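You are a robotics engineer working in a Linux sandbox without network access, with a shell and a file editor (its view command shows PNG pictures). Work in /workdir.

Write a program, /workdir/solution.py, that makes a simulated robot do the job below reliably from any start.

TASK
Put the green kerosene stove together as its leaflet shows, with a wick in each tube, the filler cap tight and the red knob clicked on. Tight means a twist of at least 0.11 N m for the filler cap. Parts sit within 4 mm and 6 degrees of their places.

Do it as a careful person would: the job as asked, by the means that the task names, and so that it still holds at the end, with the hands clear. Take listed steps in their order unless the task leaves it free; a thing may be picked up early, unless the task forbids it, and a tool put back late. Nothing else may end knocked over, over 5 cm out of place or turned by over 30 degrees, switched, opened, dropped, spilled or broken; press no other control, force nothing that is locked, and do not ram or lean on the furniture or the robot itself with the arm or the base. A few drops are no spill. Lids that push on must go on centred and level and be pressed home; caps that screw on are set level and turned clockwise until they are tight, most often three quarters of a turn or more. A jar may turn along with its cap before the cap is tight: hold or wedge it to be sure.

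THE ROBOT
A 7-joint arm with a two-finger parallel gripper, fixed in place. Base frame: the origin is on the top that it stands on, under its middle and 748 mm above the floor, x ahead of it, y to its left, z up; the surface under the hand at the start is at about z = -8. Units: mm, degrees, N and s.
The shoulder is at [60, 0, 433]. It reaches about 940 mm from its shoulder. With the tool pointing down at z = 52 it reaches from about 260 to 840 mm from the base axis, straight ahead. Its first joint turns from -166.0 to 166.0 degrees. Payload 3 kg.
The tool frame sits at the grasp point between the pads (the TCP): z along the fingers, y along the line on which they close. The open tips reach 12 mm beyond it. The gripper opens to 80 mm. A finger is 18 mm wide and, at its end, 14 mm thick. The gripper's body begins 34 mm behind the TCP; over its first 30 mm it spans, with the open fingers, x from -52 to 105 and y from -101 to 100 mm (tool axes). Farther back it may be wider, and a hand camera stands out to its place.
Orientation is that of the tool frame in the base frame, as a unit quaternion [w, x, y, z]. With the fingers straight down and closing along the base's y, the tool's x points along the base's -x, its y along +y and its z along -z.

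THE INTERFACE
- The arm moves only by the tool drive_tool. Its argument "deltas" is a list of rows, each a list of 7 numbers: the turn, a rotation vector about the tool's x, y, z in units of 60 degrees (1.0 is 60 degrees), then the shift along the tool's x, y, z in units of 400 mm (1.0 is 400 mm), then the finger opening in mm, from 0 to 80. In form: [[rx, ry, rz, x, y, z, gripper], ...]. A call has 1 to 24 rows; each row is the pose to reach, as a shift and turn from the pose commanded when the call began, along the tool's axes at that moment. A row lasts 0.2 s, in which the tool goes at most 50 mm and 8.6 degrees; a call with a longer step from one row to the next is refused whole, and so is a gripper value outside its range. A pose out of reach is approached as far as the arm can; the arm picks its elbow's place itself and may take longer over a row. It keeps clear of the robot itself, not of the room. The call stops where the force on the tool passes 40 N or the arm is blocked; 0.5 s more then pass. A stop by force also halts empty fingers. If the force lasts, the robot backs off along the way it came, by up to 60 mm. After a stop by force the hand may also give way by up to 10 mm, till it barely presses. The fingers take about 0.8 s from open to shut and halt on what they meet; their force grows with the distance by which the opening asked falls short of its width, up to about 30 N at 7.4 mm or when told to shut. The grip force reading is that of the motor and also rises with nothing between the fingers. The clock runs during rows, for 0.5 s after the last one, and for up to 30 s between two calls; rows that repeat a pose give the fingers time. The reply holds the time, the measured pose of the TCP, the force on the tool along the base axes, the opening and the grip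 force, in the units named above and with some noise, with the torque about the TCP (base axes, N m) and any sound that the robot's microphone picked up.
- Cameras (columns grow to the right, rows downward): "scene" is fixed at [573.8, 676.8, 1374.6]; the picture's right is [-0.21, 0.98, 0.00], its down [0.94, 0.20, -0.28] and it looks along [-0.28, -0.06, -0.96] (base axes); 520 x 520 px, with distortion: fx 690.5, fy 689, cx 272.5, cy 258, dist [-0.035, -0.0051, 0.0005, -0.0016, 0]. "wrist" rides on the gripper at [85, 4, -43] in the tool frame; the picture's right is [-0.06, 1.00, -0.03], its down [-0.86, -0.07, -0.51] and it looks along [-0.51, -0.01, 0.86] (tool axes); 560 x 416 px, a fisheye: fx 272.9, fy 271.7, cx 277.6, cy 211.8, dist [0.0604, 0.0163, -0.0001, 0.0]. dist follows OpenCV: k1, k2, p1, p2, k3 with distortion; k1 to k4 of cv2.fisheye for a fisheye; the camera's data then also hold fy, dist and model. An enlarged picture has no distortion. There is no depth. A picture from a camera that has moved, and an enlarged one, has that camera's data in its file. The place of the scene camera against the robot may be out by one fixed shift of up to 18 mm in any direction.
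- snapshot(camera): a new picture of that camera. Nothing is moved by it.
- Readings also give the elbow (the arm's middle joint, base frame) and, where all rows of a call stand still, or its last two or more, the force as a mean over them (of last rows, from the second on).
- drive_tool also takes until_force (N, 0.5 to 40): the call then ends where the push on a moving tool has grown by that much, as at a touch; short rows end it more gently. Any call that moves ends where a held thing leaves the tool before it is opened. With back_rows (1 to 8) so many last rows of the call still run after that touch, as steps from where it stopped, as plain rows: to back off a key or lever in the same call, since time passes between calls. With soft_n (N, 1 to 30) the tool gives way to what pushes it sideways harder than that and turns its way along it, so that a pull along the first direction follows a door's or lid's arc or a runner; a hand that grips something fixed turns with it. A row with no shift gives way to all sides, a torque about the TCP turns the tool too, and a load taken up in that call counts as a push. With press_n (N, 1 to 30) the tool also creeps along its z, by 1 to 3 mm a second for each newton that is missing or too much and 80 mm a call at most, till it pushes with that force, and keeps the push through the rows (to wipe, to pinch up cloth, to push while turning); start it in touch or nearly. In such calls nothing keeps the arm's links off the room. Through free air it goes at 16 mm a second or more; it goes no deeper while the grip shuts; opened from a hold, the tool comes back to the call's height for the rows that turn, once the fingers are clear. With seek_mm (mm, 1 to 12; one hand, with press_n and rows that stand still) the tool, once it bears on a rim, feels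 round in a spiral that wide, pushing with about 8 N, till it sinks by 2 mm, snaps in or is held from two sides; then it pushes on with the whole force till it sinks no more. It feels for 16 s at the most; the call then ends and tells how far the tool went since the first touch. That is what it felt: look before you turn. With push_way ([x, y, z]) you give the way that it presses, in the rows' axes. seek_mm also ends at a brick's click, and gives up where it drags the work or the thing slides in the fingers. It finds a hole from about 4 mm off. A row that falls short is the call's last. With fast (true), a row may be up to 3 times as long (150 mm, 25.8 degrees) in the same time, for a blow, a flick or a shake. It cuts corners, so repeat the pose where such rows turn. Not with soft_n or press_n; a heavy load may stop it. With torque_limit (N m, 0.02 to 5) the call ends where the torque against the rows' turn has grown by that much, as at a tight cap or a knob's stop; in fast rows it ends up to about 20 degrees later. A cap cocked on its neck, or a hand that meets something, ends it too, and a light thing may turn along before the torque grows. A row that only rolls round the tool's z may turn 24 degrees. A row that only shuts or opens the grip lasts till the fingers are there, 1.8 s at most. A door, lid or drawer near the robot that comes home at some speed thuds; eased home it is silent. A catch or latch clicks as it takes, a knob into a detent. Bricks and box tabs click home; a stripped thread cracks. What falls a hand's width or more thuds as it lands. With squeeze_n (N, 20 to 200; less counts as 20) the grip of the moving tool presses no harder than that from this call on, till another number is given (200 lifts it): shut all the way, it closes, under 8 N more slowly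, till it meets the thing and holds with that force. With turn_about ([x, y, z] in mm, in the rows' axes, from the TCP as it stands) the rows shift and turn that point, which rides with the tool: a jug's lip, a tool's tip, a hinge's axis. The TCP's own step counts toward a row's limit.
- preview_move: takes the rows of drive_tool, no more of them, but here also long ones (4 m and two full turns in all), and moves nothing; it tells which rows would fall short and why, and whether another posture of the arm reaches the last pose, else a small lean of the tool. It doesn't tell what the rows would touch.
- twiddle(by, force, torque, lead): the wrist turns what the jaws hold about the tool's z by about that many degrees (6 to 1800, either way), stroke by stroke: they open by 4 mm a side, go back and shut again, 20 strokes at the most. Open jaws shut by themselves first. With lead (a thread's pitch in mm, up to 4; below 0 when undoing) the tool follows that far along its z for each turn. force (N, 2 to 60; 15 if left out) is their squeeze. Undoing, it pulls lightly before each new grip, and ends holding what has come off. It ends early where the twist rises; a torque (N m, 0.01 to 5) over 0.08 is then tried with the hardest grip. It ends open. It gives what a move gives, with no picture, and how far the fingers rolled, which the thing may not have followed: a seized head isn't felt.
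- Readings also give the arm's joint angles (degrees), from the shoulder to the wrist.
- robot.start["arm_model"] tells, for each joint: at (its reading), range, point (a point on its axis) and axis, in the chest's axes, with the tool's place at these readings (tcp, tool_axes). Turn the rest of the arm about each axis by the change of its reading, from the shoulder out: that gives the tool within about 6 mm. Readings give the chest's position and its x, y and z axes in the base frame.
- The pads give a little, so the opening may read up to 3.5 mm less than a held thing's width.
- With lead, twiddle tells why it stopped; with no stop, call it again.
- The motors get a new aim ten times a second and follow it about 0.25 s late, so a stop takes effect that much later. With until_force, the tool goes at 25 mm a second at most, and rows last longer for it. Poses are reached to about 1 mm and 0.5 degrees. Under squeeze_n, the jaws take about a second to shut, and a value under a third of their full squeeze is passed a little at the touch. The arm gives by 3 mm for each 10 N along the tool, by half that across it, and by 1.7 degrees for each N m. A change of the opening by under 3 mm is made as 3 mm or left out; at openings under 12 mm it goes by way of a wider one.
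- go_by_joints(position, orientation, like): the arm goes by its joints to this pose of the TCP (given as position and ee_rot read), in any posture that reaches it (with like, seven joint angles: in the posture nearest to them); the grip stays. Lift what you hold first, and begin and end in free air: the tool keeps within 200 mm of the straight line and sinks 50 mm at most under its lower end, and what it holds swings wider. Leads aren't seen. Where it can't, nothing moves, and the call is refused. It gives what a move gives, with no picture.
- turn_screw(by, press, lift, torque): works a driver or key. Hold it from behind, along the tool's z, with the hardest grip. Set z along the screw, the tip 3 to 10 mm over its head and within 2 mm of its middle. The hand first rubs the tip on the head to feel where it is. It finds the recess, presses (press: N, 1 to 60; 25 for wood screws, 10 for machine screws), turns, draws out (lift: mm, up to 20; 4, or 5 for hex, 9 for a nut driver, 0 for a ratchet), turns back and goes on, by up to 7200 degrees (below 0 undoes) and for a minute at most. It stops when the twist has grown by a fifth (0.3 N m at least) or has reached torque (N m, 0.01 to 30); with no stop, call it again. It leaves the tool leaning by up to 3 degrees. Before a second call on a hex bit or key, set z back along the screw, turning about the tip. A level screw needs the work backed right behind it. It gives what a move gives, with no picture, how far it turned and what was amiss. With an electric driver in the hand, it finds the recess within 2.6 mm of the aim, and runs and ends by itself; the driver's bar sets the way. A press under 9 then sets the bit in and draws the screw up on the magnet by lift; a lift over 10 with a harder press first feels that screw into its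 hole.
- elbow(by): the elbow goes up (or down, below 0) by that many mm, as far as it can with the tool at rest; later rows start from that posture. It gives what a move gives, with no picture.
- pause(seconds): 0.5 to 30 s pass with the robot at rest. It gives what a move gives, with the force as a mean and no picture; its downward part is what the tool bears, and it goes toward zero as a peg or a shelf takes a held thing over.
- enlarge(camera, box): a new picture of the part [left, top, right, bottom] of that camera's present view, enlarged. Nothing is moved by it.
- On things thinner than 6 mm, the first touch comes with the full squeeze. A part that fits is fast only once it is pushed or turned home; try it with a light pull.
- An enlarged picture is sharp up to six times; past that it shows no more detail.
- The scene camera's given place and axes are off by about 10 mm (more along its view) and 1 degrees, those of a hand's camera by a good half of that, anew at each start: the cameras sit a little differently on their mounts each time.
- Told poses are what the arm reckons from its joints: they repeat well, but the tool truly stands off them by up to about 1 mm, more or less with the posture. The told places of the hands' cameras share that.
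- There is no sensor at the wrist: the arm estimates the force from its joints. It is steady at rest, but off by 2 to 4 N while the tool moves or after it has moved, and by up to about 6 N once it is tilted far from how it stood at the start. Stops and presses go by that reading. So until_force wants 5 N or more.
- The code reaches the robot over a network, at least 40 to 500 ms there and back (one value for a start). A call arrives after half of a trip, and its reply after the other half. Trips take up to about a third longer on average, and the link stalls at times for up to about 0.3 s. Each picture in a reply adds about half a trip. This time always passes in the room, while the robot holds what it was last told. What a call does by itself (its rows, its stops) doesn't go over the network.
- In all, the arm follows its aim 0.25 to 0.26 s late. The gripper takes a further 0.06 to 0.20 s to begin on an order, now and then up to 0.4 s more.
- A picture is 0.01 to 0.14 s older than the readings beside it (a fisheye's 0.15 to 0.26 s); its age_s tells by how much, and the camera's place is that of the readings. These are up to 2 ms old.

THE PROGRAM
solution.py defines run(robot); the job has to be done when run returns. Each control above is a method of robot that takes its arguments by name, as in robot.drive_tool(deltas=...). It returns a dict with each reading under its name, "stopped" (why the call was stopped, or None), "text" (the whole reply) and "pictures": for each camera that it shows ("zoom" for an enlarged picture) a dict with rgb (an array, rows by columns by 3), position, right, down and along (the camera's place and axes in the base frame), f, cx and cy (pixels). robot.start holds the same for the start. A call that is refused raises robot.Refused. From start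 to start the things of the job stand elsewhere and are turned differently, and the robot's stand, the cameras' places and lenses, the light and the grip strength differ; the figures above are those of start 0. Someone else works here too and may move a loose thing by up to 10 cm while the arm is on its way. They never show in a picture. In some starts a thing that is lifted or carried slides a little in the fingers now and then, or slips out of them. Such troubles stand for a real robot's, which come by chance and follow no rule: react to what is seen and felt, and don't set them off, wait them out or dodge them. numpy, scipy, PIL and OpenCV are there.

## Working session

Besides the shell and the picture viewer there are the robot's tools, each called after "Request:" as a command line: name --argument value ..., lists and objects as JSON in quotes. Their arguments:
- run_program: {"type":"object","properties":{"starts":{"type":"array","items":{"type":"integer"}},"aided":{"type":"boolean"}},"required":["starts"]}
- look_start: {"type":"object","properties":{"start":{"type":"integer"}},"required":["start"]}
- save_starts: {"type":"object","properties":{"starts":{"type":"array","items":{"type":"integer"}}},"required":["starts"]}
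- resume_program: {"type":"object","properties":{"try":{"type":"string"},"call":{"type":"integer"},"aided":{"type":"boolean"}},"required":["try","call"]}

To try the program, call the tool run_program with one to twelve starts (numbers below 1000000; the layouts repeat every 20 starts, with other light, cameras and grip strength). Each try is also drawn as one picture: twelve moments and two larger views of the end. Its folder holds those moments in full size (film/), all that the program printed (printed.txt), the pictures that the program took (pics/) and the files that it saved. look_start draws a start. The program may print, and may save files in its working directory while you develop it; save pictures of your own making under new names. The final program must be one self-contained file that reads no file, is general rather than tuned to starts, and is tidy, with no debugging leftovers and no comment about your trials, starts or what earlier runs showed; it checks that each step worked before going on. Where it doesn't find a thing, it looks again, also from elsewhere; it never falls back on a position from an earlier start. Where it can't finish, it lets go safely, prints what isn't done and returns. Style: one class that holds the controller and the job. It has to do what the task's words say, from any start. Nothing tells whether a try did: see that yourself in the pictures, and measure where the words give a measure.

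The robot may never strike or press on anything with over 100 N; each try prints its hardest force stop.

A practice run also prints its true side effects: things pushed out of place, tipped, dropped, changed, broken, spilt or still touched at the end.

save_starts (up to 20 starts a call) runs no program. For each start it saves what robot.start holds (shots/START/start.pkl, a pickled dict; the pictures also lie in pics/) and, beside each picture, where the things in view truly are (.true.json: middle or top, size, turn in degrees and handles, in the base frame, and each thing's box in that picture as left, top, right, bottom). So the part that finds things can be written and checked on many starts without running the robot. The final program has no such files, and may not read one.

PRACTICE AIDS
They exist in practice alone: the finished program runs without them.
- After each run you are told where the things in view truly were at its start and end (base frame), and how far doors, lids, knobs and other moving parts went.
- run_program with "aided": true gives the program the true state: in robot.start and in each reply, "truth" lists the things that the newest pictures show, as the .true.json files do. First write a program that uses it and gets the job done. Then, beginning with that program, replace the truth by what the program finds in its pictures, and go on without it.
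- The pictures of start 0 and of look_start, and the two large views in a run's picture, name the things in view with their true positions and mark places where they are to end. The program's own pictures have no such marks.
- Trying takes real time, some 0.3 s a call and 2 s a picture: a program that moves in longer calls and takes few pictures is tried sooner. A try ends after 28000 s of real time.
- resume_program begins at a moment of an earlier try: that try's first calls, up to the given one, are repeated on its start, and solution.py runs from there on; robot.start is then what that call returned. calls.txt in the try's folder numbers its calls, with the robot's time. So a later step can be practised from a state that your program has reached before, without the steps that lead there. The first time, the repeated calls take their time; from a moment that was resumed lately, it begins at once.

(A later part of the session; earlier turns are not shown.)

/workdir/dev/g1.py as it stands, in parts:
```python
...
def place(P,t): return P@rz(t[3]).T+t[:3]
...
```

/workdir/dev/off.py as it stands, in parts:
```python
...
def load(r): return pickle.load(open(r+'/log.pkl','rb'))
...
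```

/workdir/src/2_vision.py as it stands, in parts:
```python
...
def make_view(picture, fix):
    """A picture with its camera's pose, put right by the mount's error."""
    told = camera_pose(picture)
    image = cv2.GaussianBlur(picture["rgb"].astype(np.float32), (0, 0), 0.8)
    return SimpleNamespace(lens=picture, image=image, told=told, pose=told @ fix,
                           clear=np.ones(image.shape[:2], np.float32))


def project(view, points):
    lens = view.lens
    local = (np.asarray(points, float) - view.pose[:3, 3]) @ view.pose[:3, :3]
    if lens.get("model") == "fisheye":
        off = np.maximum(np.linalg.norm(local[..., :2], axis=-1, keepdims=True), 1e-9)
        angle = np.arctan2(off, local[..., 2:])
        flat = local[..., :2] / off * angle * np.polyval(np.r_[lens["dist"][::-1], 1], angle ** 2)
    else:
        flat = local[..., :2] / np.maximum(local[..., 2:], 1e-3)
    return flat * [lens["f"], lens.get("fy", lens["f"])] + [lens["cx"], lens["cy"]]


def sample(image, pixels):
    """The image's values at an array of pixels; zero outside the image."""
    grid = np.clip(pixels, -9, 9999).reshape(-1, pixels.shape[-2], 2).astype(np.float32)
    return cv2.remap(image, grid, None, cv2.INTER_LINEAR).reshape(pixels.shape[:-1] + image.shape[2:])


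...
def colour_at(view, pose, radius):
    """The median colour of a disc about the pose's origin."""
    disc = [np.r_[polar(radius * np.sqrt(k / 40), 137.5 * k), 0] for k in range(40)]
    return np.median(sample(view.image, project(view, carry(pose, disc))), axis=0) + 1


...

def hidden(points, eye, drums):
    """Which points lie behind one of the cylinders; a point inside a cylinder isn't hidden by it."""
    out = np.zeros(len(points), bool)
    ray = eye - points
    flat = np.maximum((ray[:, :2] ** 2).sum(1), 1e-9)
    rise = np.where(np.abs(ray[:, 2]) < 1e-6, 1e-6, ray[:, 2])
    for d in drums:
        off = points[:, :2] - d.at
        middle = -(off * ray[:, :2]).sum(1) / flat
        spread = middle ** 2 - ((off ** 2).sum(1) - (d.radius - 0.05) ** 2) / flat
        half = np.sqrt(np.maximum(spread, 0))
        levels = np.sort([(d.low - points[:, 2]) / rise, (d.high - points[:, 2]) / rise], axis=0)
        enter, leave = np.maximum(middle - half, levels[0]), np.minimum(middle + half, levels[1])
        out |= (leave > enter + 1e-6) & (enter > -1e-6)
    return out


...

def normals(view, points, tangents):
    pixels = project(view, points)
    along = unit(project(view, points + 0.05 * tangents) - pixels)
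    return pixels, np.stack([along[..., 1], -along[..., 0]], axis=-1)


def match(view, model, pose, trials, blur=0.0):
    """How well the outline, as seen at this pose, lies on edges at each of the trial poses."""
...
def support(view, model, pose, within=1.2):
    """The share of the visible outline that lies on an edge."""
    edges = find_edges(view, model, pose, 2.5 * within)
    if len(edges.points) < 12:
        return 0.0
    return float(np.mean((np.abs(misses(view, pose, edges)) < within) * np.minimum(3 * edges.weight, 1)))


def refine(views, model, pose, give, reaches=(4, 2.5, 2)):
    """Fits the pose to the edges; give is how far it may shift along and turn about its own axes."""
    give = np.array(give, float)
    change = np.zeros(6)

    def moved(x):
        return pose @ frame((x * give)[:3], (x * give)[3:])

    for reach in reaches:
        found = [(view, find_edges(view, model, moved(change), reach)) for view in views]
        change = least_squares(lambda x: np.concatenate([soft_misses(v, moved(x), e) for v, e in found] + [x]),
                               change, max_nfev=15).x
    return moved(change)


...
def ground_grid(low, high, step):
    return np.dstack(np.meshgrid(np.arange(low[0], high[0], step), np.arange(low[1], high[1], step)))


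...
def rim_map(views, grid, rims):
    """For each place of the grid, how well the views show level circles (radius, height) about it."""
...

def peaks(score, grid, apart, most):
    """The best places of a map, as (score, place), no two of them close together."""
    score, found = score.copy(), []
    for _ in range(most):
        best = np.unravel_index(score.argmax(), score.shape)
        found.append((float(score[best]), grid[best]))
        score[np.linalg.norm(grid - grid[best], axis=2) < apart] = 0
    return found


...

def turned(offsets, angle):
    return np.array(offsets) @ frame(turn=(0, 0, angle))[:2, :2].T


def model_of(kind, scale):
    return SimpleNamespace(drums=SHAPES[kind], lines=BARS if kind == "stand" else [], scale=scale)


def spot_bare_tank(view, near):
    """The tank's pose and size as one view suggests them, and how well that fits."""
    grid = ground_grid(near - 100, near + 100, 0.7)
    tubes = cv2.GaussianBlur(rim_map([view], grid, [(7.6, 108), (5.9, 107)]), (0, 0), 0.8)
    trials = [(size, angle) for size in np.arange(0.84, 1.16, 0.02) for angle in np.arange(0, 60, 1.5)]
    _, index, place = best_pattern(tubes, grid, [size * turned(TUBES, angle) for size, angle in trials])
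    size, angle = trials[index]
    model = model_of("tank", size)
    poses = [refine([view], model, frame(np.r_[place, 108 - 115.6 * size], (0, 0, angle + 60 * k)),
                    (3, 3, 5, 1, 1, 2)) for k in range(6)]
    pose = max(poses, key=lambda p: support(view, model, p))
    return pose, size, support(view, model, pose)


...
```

View /workdir/v/a.png

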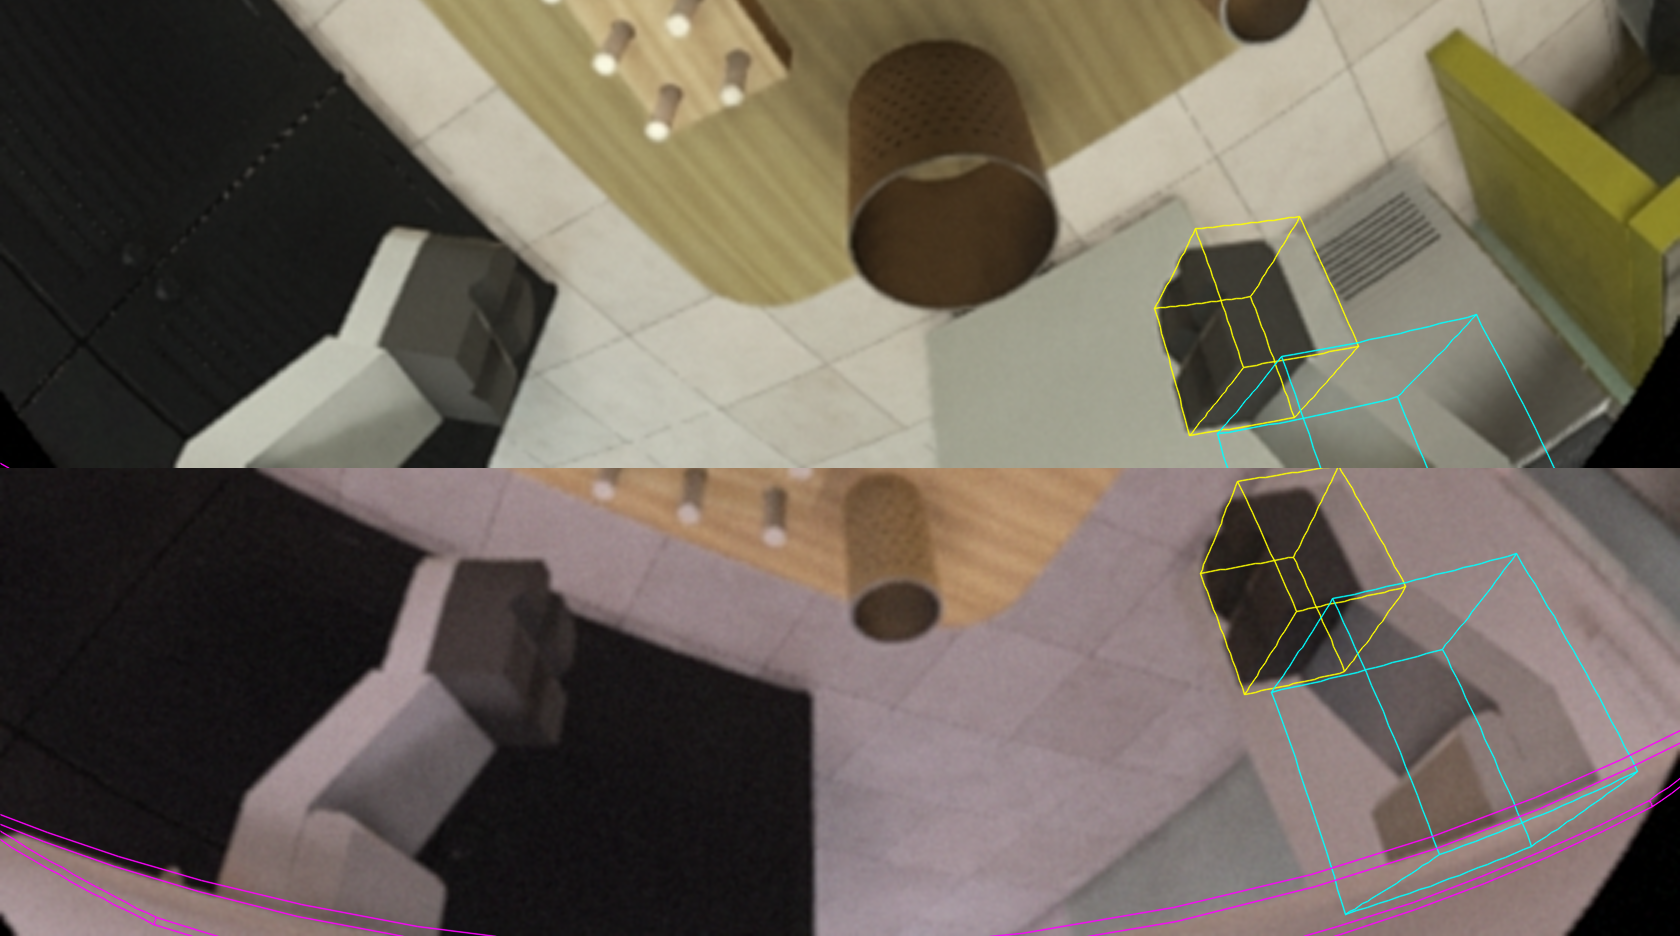

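View /workdir/v/b.png

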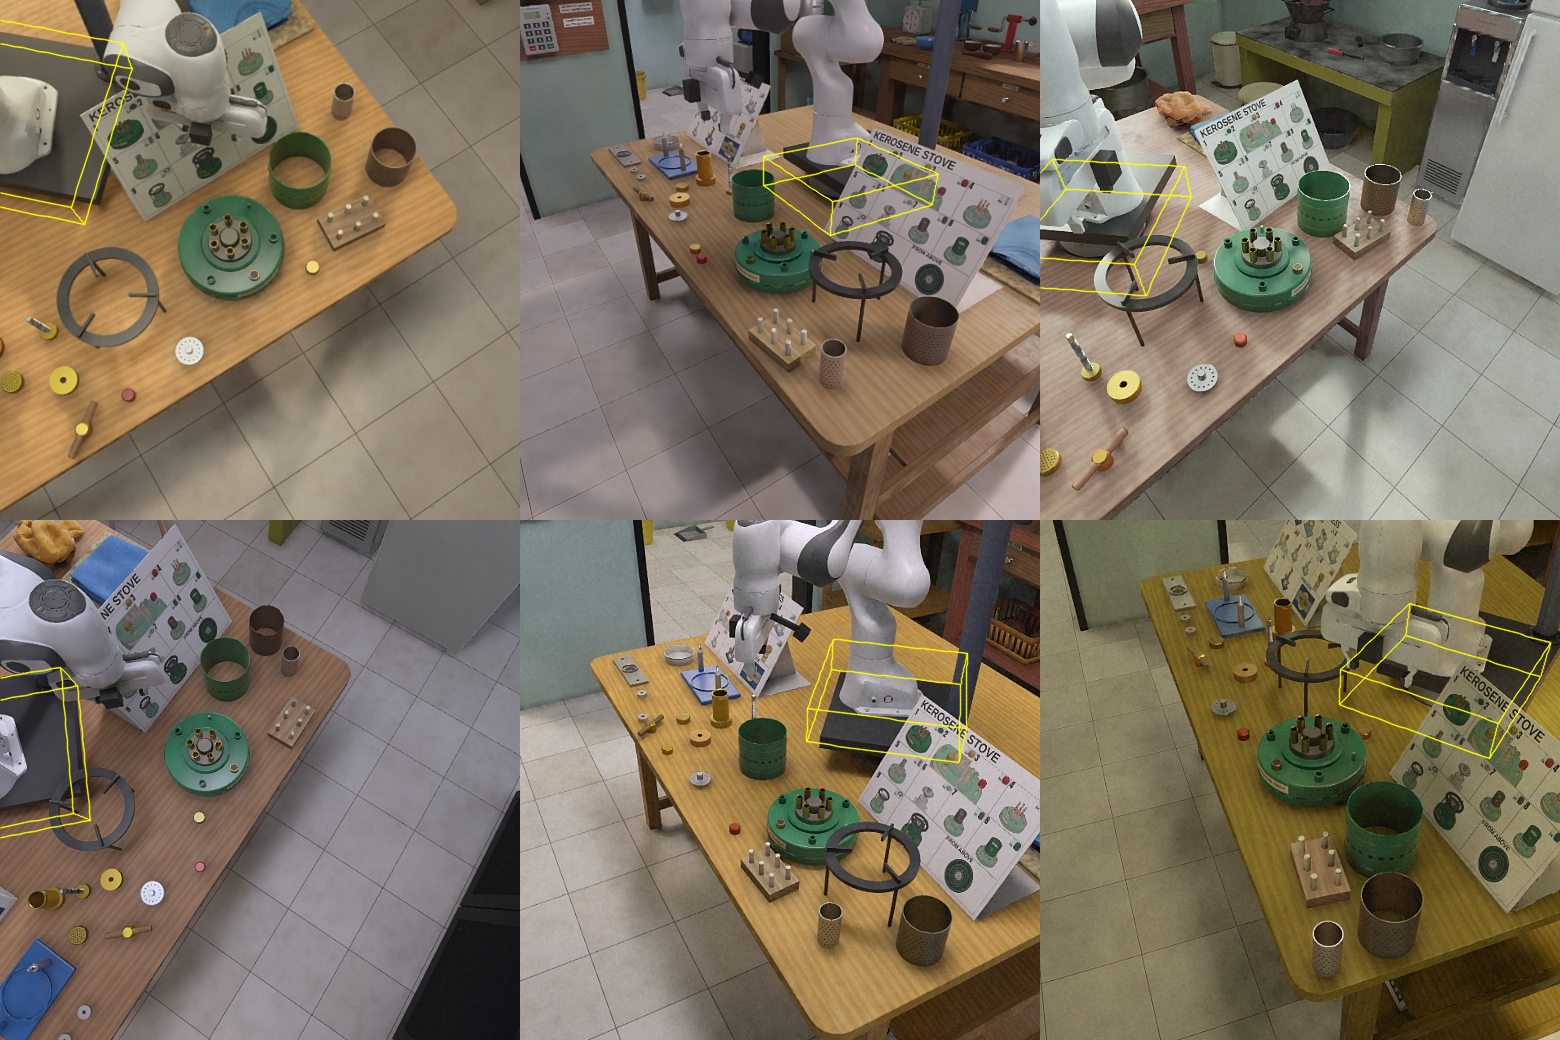

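```bash
cd /workdir && cp -r src dev/src_v0 && cat > src/1_head.py <<'E'
"""Puts the kerosene stove together in the leaflet's order.

Lengths are in mm and angles in degrees; a pose is a 4 x 4 matrix in the base frame.
"""
from itertools import product
from types import SimpleNamespace

import cv2
import numpy as np
from numpy.linalg import inv, norm
from scipy.optimize import least_squares
from scipy.spatial.transform import Rotation


def polar(radius, angle):
    return radius * np.array([np.cos(np.radians(angle)), np.sin(np.radians(angle))])


def drum(radius, low, high, edges, at=(0.0, 0.0), bore=0.0):
    """An upright cylinder. Edges names what shows: (t)op, (f)oot, (s)ides, the bore's (T)op and (F)oot."""
    return SimpleNamespace(radius=radius, low=low, high=high, edges=edges, at=np.array(at), bore=bore)


def grasp(tips, width, aside=0.0, floor=0.0):
    """How high the finger tips hold a part, across what width, how far off its axis,
    and how low they may go on the stove."""
    return SimpleNamespace(tips=tips, width=width, aside=aside, floor=floor)


# The stove at its nominal size; each part's origin is the middle of its foot.
TUBES = [polar(34.43, 60 * k) for k in range(6)]
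SOCKETS = [polar(88, 90 + 120 * k) for k in range(3)]
NECK = polar(86, -90)
SPINDLE = polar(86.7, 30)
HOLDER_FLOOR = 5.8
SHAPES = {
    "tank": [drum(107.1, 0, 56.3, "t"), drum(61.0, 60, 67.6, "t"), drum(56.9, 60, 71.5, "t"),
             drum(45.2, 72, 79.2, "t"), drum(43.0, 72, 83.5, "t"),
             drum(20.5, 84, 98.5, "t"), drum(16.9, 84, 103.4, "t"),
             drum(10.6, 60, 72.4, "t", NECK), drum(8.24, 73, 73.65, "t", NECK),
             drum(2.93, 60, 77.7, "t", SPINDLE)]
            + [d for at in TUBES for d in (drum(7.77, 84, 115.6, "t", at), drum(5.98, 114, 114.6, "t", at))]
            + [d for at in SOCKETS for d in (drum(8.9, 60, 75.6, "t", at), drum(5.03, 73, 73.5, "t", at))],
    "cap": [drum(14.9, 0, 14.0, "tfs"), drum(12.9, 14, 16.0, "t")],
    "knob": [drum(13.2, 0, 14.0, "f"), drum(13.45, 14, 14.7, "t"), drum(10.45, 14.7, 17.8, "t")],
    "wick": [drum(5.45, 0.5, 15.0, "fs"), drum(5.3, 15, 53.2, "ts")],
    "stored wick": [drum(6.4, 0, 20.2, "t"), drum(5.3, 20.2, 53.2, "ts")],
    "inner": [drum(22.6, 0, 84.8, "tfsTF", bore=20.9)],
    "spreader": [drum(20.0, 0, 8.0, ""), drum(28.8, 8, 10.0, "t"), drum(27.95, 10, 11.8, "t"),
                 drum(7.5, 12, 26.9, "ts"), drum(6.5, 26.9, 27.85, "t")],
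    "outer": [drum(47.9, 0, 100.0, "tfsTF", bore=46.1)],
    "shield": [drum(63.9, 0, 114.6, "tfsTF", bore=62.0)],
    "stand": [drum(96.55, 121, 130, "tfTF", bore=75.6)] + [drum(4.0, 2, 121, "fs", at) for at in SOCKETS],
}
BARS = [(np.r_[polar(44, a) + polar(side, a + 90), 143], np.r_[polar(94, a) + polar(side, a + 90), 143])
        for a in (90, 210, 330) for side in (-3, 3)]
RIMS = {"tank": [(107.1, 56.3), (61, 67.6)], "cap": [(14.2, 14.5)], "knob": [(13.3, 14.5)],
        "stored wick": [(5.3, 53.0)], "inner": [(22.8, 84.8)], "spreader": [(28.7, 10)],
        "outer": [(48.1, 100)], "shield": [(64.1, 114.6)], "stand": [(96.55, 128), (75.6, 126)]}
GRASPS = {"cap": grasp(6.5, 29.4, floor=73), "knob": grasp(7, 26.4, floor=72.5), "wick": grasp(38, 10.6, floor=117),
          "inner": grasp(67, 45.2, floor=139), "spreader": grasp(14, 15), "outer": grasp(91, 1.8, 47, floor=172.7),
          "shield": grasp(105, 1.9, 63, floor=173), "stand": grasp(118, 21, 86.1, floor=176)}

# The leaflet's steps: each part and its seat in the tank's frame.
STEPS = ([("cap", (*NECK, 63.5)), ("knob", (*SPINDLE, 66))] + [("wick", (*at, 83.5)) for at in TUBES]
         + [("inner", (0, 0, 83.5)), ("spreader", (0, 0, 159.3)), ("outer", (0, 0, 71.5)),
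            ("shield", (0, 0, 60)), ("stand", (0, 0, 60))])
NAMES = {"cap": "filler cap", "knob": "red knob", "wick": "wick", "inner": "inner sleeve", "spreader": "spreader",
         "outer": "outer sleeve", "shield": "heat shield", "stand": "pot stand", "tank": "tank"}

SHOULDER = np.array([60.0, 0.0, 433.0])
ARM_LENGTH = 706


# ---------------------------------------------------------------- geometry

def wrap(angle):
    return (angle + 180) % 360 - 180


def unit(v):
    return v / np.maximum(norm(v, axis=-1, keepdims=True), 1e-9)


def bearing(v):
    return float(np.degrees(np.arctan2(v[1], v[0])))


def frame(place=(0, 0, 0), turn=(0, 0, 0)):
    """The pose at this place, turned by this rotation vector."""
    pose = np.eye(4)
    pose[:3, :3] = Rotation.from_rotvec(turn, degrees=True).as_matrix()
    pose[:3, 3] = place
    return pose


def spin(angle):
    return frame(turn=(0, 0, angle))


def turn_of(pose):
    return Rotation.from_matrix(pose[:3, :3]).as_rotvec(degrees=True)


def tilt_of(pose):
    return float(np.degrees(np.arccos(np.clip(pose[2, 2], -1, 1))))


def carry(pose, points):
    return np.asarray(points, float) @ pose[:3, :3].T + pose[:3, 3]


def raised(pose, by):
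    return frame((0, 0, by)) @ pose


def at_least(pose, height):
    return raised(pose, max(0, height - pose[2, 3]))


def apart(one, other):
    return float(norm(one[:3, 3] - other[:3, 3]))


def turned(offsets, angle):
    return np.array(offsets) @ spin(angle)[:2, :2].T


# ---------------------------------------------------------------- the arm and the hand

def downward(place, heading, pitch=0.0, roll=0.0):
    """The tool with its fingers down and leaning towards the heading by the pitch; its camera trails."""
    pose = frame(place)
    pose[:3, :3] = Rotation.from_euler("ZYX", [heading, -pitch, roll], degrees=True).as_matrix() * [-1, 1, -1]
    return pose


def heading_of(tool):
    return bearing([tool[1, 1] - tool[0, 0], -tool[0, 1] - tool[1, 0]])


def azimuth(place):
    return bearing(place[:2] - SHOULDER[:2])


def wrist_turn(tool):
    """About how far the last joint stands from the middle of its range."""
    return wrap(heading_of(tool) - azimuth(tool[:3, 3]) - 45)


def reachable(tool):
    shoulder = carry(inv(tool), SHOULDER)
    return np.hypot(norm(shoulder[:2]) - 88, shoulder[2] + 207) < ARM_LENGTH and abs(wrist_turn(tool)) < 150


def straight_path(start, end, step):
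    """Poses along a straight line, turning the way that the last joint's range allows."""
    swing = wrist_turn(end) - wrist_turn(start) + wrap(azimuth(end[:3, 3]) - azimuth(start[:3, 3]))
    first, last = [turn_of(inv(downward((0, 0, 0), heading_of(p))) @ p) for p in (start, end)]
    count = int(max(apart(start, end) / step, np.hypot(swing, norm(last - first)) / 7.2)) + 1
    return [downward((1 - t) * start[:3, 3] + t * end[:3, 3], heading_of(start) + t * swing)
            @ frame(turn=(1 - t) * first + t * last) for t in np.arange(1, count + 1) / count]


def finger_boxes(opening):
    """The fingers as boxes (middle, half size) in the tool's frame."""
    return [box for side in (-1, 1) for box in (((0, side * (opening / 2 + 7), 3), (9, 7, 9)),
                                                ((0, side * (opening / 2 + 13), -11), (10, 9, 5)),
                                                ((0, side * (opening / 2 + 20), -25), (10, 9, 9)))]


def room_for_hand(tool, opening, points):
    """How far the hand stays from the points; the body counts with a margin that the fingers don't need."""
    local = carry(inv(tool), points)
    forearm = np.r_[88 * unit(carry(inv(tool), SHOULDER)[:2]), -240]
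    body = [((0, 0, -74), (30, 101, 40)), ((30, 0, -72), (82, 24, 40)), ((0, 0, -190), (55, 55, 90)),
            (forearm, (55, 55, 90))]
    room = 99.0
    for boxes, margin in ((finger_boxes(opening), 0), (body, 4)):
        for middle, half in boxes:
            room = min(room, (np.abs(local - middle) - half).max(1).min(initial=99) - margin)
    return room


def columns(tops, floor):
    """Fills the space under these points, as the hand comes from above."""
    points = np.vstack([tops - [0, 0, depth] for depth in range(0, 300, 15)])
    return points[points[:, 2] > floor]
E
python - <<'E'
import re
s=open('src/2_vision.py').read()
s=s.replace('np.linalg.norm','norm')
s=s.replace('''    return SimpleNamespace(lens=picture, image=image, told=told, pose=told @ fix,
                           clear=np.ones(image.shape[:2], np.float32))
''','''    return SimpleNamespace(lens=picture, image=image, told=told, pose=told @ fix, screens=[],
                           clear=np.ones(image.shape[:2], np.float32))
''')
s=s.replace('''def sample(image''','''def blank_hand(view, tool, opening):
    """Marks the parts of the view that the hand covers or the fisheye leaves dark."""
    corners = np.array(list(product(np.linspace(-1, 1, 3), repeat=3)))
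    body = [((0, y, -42), (24, 10, 10)) for y in range(-90, 91, 20)]
    for middle, half in finger_boxes(opening) + body:
        pixels = np.clip(project(view, carry(tool, middle + corners * half)), -9999, 9999)
        cv2.fillConvexPoly(view.clear, cv2.convexHull(np.int32(pixels.round())), 0)
    if view.lens.get("model") == "fisheye":
        middle = int(view.lens["cx"]), int(view.lens["cy"])
        view.clear *= cv2.circle(np.zeros_like(view.clear), middle, int(1.05 * view.lens["f"]), 1, -1)


def sample(image''')
a=s.index('def hidden'); b=s.index('def normals')
s=s[:a]+'''def model_of(shape, scale):
    return SimpleNamespace(drums=SHAPES[shape], lines=BARS if shape == "stand" else [], scale=scale)


def circle(at, radius, height, count):
    return np.c_[at + polar(radius, np.arange(count) * 360 / count).T, np.full(count, height)]


def hull_of(model, pose):
    """Points on the model's rims and bars."""
    points = [circle(d.at, radius, height, int(radius) + 6) for d in model.drums
              for radius in {d.radius, d.bore or d.radius} for height in (d.low, d.high)]
    return carry(pose, model.scale * np.vstack(points + [np.linspace(*line, 8) for line in model.lines]))


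def hidden(view, points, model, pose):
    """Which points lie behind the model; a point inside one of its cylinders isn't hidden by that one."""
    points = carry(inv(pose), points) / model.scale
    ray = carry(inv(pose), view.pose[:3, 3]) / model.scale - points
    flat = np.maximum((ray[:, :2] ** 2).sum(1), 1e-9)
    rise = np.where(np.abs(ray[:, 2]) < 1e-6, 1e-6, ray[:, 2])
    out = np.zeros(len(points), bool)
    for d in model.drums:
        off = points[:, :2] - d.at
        middle = -(off * ray[:, :2]).sum(1) / flat
        outer, inner = [np.sqrt(np.maximum(middle ** 2 - ((off ** 2).sum(1) - radius ** 2) / flat, 0))
                        for radius in (d.radius - 0.05, d.bore * 1.002)]
        levels = np.sort([(d.low - points[:, 2]) / rise, (d.high - points[:, 2]) / rise], axis=0)
        for near, far in [(-outer, -inner), (inner, outer)] if d.bore else [(-outer, outer)]:
            enter, leave = np.maximum(middle + near, levels[0]), np.minimum(middle + far, levels[1])
            out |= (leave > enter + 1e-6) & (enter > -1e-6)
    return out


def outline(model, pose, view):
    """The model's edges that the view can see, as points and tangents in the model's frame."""
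    eye = carry(inv(pose), view.pose[:3, 3]) / model.scale
    points, tangents, lines = [], [], list(model.lines)
    for d in model.drums:
        count = int(np.clip(2.5 * d.radius, 24, 96))
        for edge, (radius, height) in zip("tfTF", product((d.radius, d.bore), (d.high, d.low))):
            if edge in d.edges:
                points.append(circle(d.at, radius, height, count))
                tangents.append(carry(spin(90), circle(0, 1, 0, count)))
        away = norm(eye[:2] - d.at)
        if "s" in d.edges and away > 1.3 * d.radius:
            for side in (-1, 1):
                at = d.at + polar(d.radius, bearing(eye[:2] - d.at) + side * np.degrees(np.arccos(d.radius / away)))
                lines.append((np.r_[at, d.low], np.r_[at, d.high]))
    for start, end in lines:
        count = int(np.clip(norm(np.cross(end - start, unit(eye - start))) / 1.5, 2, 24))
        points.append(start + np.outer((np.arange(count) + 0.5) / count, end - start))
        tangents.append(np.tile(unit(end - start), (count, 1)))
    points, tangents = model.scale * np.vstack(points), np.vstack(tangents)
    placed = carry(pose, points)
    seen = sample(view.clear, project(view, placed)) > 0.99
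    for screen in view.screens + [(model, pose)]:
        seen &= ~hidden(view, placed, *screen)
    return points[seen], tangents[seen]


'''+s[b:]
s=s.replace('''def refine(views, model, pose, give, reaches=(4, 2.5, 2)):
    """Fits the pose to the edges; give is how far it may shift along and turn about its own axes."""
    give = np.array(give, float)
    change = np.zeros(6)

    def moved(x):
        return pose @ frame((x * give)[:3], (x * give)[3:])
''','''def refine(views, model, pose, give, pivot=None, reaches=(4, 2.5, 2)):
    """Fits the pose to the edges; give is how far it may shift along and turn about the pivot's axes."""
    pivot = pose if pivot is None else pivot
    change = np.zeros(6)

    def moved(x):
        return pivot @ frame((x * give)[:3], (x * give)[3:]) @ inv(pivot) @ pose
''')
a=s.index('def turned'); b=s.index('def spot_bare_tank')
s=s[:a]+'''def has_colour(view, shape, pose, scale):
    """Whether what stands at this pose has the colour that tells the part from others of its size."""
    if shape not in ("cap", "knob", "spreader", "tank"):
        return True
    radius, height = RIMS[shape][0]
    red, green, blue = np.log(colour_at(view, pose @ frame((0, 0, height * scale)), 0.9 * radius * scale))
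    if shape == "cap":
        return 2 * green - red - blue > 0.05
    if shape == "knob":
        return red - green > 0.3 and 2 * green - red - blue < -0.05
    return red - blue < 0.4 if shape == "spreader" else green - red > 0.05


def stand_up(views, shape, scale, foot):
    """The best upright pose of a shape with its foot near this place, and how well the views bear it out."""
    model, pose = model_of(shape, scale), frame(foot)
    if shape in ("tank", "stand"):
        pose = refine(views, model, pose, (2, 2, 0, 0, 0, 0), reaches=(5, 3))
        sectors = [[pose @ spin(a) for a in range(start, start + 15)]
                   for start in range(0, 360 if shape == "tank" else 120, 15)]
        scores = [sum(match(view, model, trials[7], trials, 1) for view in views) for trials in sectors]
        pose = pose @ spin(np.argmax(scores))
    pose = refine(views, model, pose, (2, 2, 0.05, 0, 0, 2 * (shape in ("tank", "stand"))))
    return pose, float(np.mean([support(view, model, pose) for view in views]))


def spot(view, shape, scale, near, span, most=3):
    """The upright things of this shape that a view shows around a place, as (pose, support), best first."""
    grid = ground_grid(near[:2] - span - RIMS[shape][0][0], near[:2] + span + RIMS[shape][0][0], 0.8)
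    score = rim_map([view], grid, [(radius * scale, near[2] + height * scale) for radius, height in RIMS[shape]])
    found = [stand_up([view], shape, scale, np.r_[place, near[2]]) for _, place in peaks(score, grid, 8, most)]
    return sorted([f for f in found if has_colour(view, shape, f[0], scale)], key=lambda f: -f[1])


def relief(views, grid, table):
    """Points over the table where the views agree on some texture."""
    step, level = grid[0, 1, 0] - grid[0, 0, 0], np.dstack([grid, np.full(grid.shape[:2], table)])
    layers = []
    for view in views:
        pixels = project(view, level)
        flat = np.log(sample(view.image, pixels) + 15)
        seen = cv2.erode(np.float32(sample(view.clear, pixels) > 0.99), np.ones((13, 13)))
        layers.append(np.dstack([(flat - cv2.GaussianBlur(flat, (0, 0), 3)) * seen[..., None], seen]))
    heights, scores = np.arange(0, 280, 5.0), []
    for height in heights:
        total = squares = 0
        for view, layer in zip(views, layers):
            shrink = 1 - height / (view.pose[2, 3] - table)
            warp = np.c_[shrink * np.eye(2), (1 - shrink) * (view.pose[:2, 3] - grid[0, 0]) / step]
            layer = cv2.warpAffine(layer, warp, grid.shape[1::-1])
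            total, squares = total + layer, squares + layer ** 2
        power, count = squares[..., :3].sum(2), np.maximum(total[..., 3], 3)
        shared = ((total[..., :3] ** 2).sum(2) - power) / (count - 1)
        scores.append(cv2.blur(shared, (5, 5)) / (cv2.blur(power, (5, 5)) + 0.003 * count))
    scores = np.array(scores)
    top = ((scores > np.maximum(0.5, 0.93 * scores.max(0))) * heights[:, None, None]).max(0)
    return np.dstack([grid, table + top])[::2, ::2][top[::2, ::2] > 12]


# ---------------------------------------------------------------- the camera's mount

'''+s[b:]
s=s.replace('def peaks(score, grid, apart, most)','def peaks(score, grid, spacing, most)').replace('axis=2) < apart]','axis=2) < spacing]')
open('src/2_vision.py','w').write(s)
E
sed -n 1,60p runs/009_start10/printed.txt | cut -c1-330 | grep -n -i "stop\|touch\|left\|heard" | head; grep -i "left\|leave\|heard" runs/009_start10/printed.txt | cut -c1-420 | head -5; grep -i "heard" runs/008_start10/printed.txt | cut -c1-500 | head -3
```

```text
5:wick on 119.1 t 271.7 p [407.7, 332.7, 119.8] h 7.9 F [0.5, -1.1, -0.3] M [-0.04, -0.04, -0.08] gap 9.0 28.0 ['stopped in row 15: the force on the tool']
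8:wick on 119.1 t 299.4 p [382.9, 313.0, 146.7] h 68.1 F [-0.4, -1.1, -0.2] M [-0.13, -0.01, -0.13] gap 9.1 28.1 ['stops so far: 3, the hardest at 108 N', 'stopped in row 5: the force on the tool ']
9:open t 301.6 p [382.9, 313.2, 146.6] h 68.1 F [-0.4, -1.0, -0.1] M [-0.12, -0.06, 0.0] gap 20.2 0.0 ['stops so far: 3, the hardest at 108 N']
11:wick on 119.1 t 322.7 p [387.2, 281.3, 119.5] h 68.1 F [0.4, 0.3, -0.2] M [-0.03, -0.18, -0.11] gap 8.8 28.2 ['stops so far: 3, the hardest at 108 N', 'stopped in row 14: the force on the tool']
12:open t 324.9 p [387.3, 281.2, 119.4] h 68.1 F [0.4, 0.3, -0.2] M [-0.05, -0.18, -0.1] gap 19.9 0.1 ['stops so far: 3, the hardest at 108 N']
14:wick on 119.1 t 347.6 p [416.7, 269.3, 118.6] h 7.8 F [-0.6, -0.9, -0.1] M [-0.13, -0.15, -0.07] gap 9.0 28.1 ['stops so far: 3, the hardest at 108 N', 'stopped in row 15: the force on the tool']
15:open t 349.8 p [416.8, 269.3, 118.6] h 7.8 F [-0.6, -0.8, -0.1] M [-0.14, -0.15, -0.06] gap 20.0 0.1 ['stops so far: 3, the hardest at 108 N']
17:wick on 119.1 t 376.0 p [441.8, 289.5, 119.5] h 67.8 F [-0.5, -1.4, 0.3] M [-0.08, -0.25, 0.04] gap 9.0 28.1 ['stops so far: 3, the hardest at 108 N', 'stopped in row 14: the force on the tool']
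18:open t 378.2 p [441.8, 289.5, 119.5] h 67.8 F [-0.7, -0.8, -0.1] M [-0.09, -0.25, 0.06] gap 20.0 0.1 ['stops so far: 3, the hardest at 108 N']
20:wick on 119.1 t 402.7 p [437.2, 320.6, 121.0] h 68.1 F [0.1, -0.2, -0.3] M [-0.03, 0.0, -0.1] gap 9.1 27.9 ['stops so far: 3, the hardest at 108 N', 'stopped in row 14: the force on the tool']
press t 231.1 p [363.2, 363.9, 73.9] h 99.9 F [-4.5, -0.2, 17.7] M [0.0, -0.17, -0.08] gap 23.3 28.2 ['heard: snap']
```

```bash
cd /workdir && grep "^inner" runs/009_start10/printed.txt | cut -c1-300; cut -c1-260 runs/008_start10/printed.txt | tail -12; python - <<'E'
import pickle,glob,numpy as np,json
for n in range(20):
    T=json.load(open(glob.glob(f'shots/{n}/pics/*scene*.true.json')[0])); T=T if isinstance(T,list) else T.get('things',T)
    t=[x for x in T if x['name']=='stove tank']
    if t: t=t[0]; az=np.degrees(np.arctan2(t['centre'][1],t['centre'][0]-60)); print(n,round((t['yaw']-90-az+180)%360-180),end='; ')
E
```

```text
inner at t 421.7 p [500.7, 632.3, 67.4] h 99.8 F [-1.0, -1.0, 1.4] M [0.07, -0.07, 0.06] gap 69.7 0.1 ['stops so far: 3, the hardest at 108 N']
inner gripped t 423.6 p [500.9, 632.4, 67.5] h 99.8 F [-1.0, -1.1, 1.3] M [0.0, -0.19, -0.06] gap 41.6 28.1 ['stops so far: 3, the hardest at 108 N']
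inner lifted t 426.2 p [501.0, 632.3, 107.5] h 99.8 F [-0.4, -0.4, -0.4] M [0.06, -0.26, 0.01] gap 41.6 27.9 ['stops so far: 3, the hardest at 108 N']
inner on 144.5 t 439.4 p [412.2, 301.1, 141.3] h 60.0 F [0.6, -0.1, -0.1] M [-0.13, -0.07, -0.08] gap 0.0 21.9 ['stops so far: 3, the hardest at 108 N']
knob lifted t 211.5 p [557.9, 176.7, 54.3] h 99.9 F [-0.2, -0.3, 0.0] M [-0.14, -0.12, -0.12] gap 23.5 27.9 []
over t 219.3 p [363.1, 361.7, 91.4] h 100.3 F [-0.1, -1.2, -0.8] M [-0.08, -0.04, -0.22] gap 23.5 28.2 []
on t 222.2 p [362.6, 361.2, 86.2] h 100.3 F [-0.5, -1.2, -0.1] M [-0.16, -0.25, -0.17] gap 23.5 28.4 ['stopped in row 5: the force on the tool ']
[{'name': 'wick knob', 'centre': [363.0, 362.0, 75.0], 'size': [25.0, 25.0, 17.0], 'yaw': -102.0, 'tilt': 0, 'foot_top_z': [67.0, 84.0]}]
press t 225.2 p [363.5, 362.7, 78.7] h 99.8 F [-1.5, 0.4, 7.8] M [-0.06, -0.27, -0.09] gap 23.4 28.3 []
[{'name': 'wick knob', 'centre': [363.0, 364.0, 68.0], 'size': [25.0, 25.0, 17.0], 'yaw': -101.0, 'tilt': 11, 'foot_top_z': [57.0, 79.0]}]
press t 228.2 p [363.7, 363.8, 75.7] h 99.8 F [-1.7, 0.2, 14.8] M [0.01, -0.3, 0.12] gap 23.5 27.9 []
[{'name': 'wick knob', 'centre': [364.0, 365.0, 66.0], 'size': [25.0, 25.0, 17.0], 'yaw': -99.0, 'tilt': 1, 'foot_top_z': [57.0, 74.0]}]
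press t 231.1 p [363.2, 363.9, 73.9] h 99.9 F [-4.5, -0.2, 17.7] M [0.0, -0.17, -0.08] gap 23.3 28.2 ['heard: snap']
[{'name': 'wick knob', 'centre': [363.0, 365.0, 65.0], 'size': [25.0, 25.0, 17.0], 'yaw': -98.0, 'tilt': 0, 'foot_top_z': [56.0, 73.0]}]
press t 234.1 p [363.2, 363.9, 73.8] h 99.8 F [-7.3, -3.4, 29.0] M [-0.02, -0.12, -0.09] gap 23.3 27.6 []
[{'name': 'wick knob', 'centre': [363.0, 365.0, 65.0], 'size': [25.0, 25.0, 17.0], 'yaw': -98.0, 'tilt': 0, 'foot_top_z': [56.0, 73.0]}]
0 -31; 1 -116; 2 -42; 3 -27; 4 -44; 5 -22; 6 -33; 7 -39; 8 -55; 9 -9; 10 -31; 11 -12; 12 -61; 13 -2; 14 -3; 15 -48; 16 -20; 17 -15; 18 -17; 19 -11; 
```

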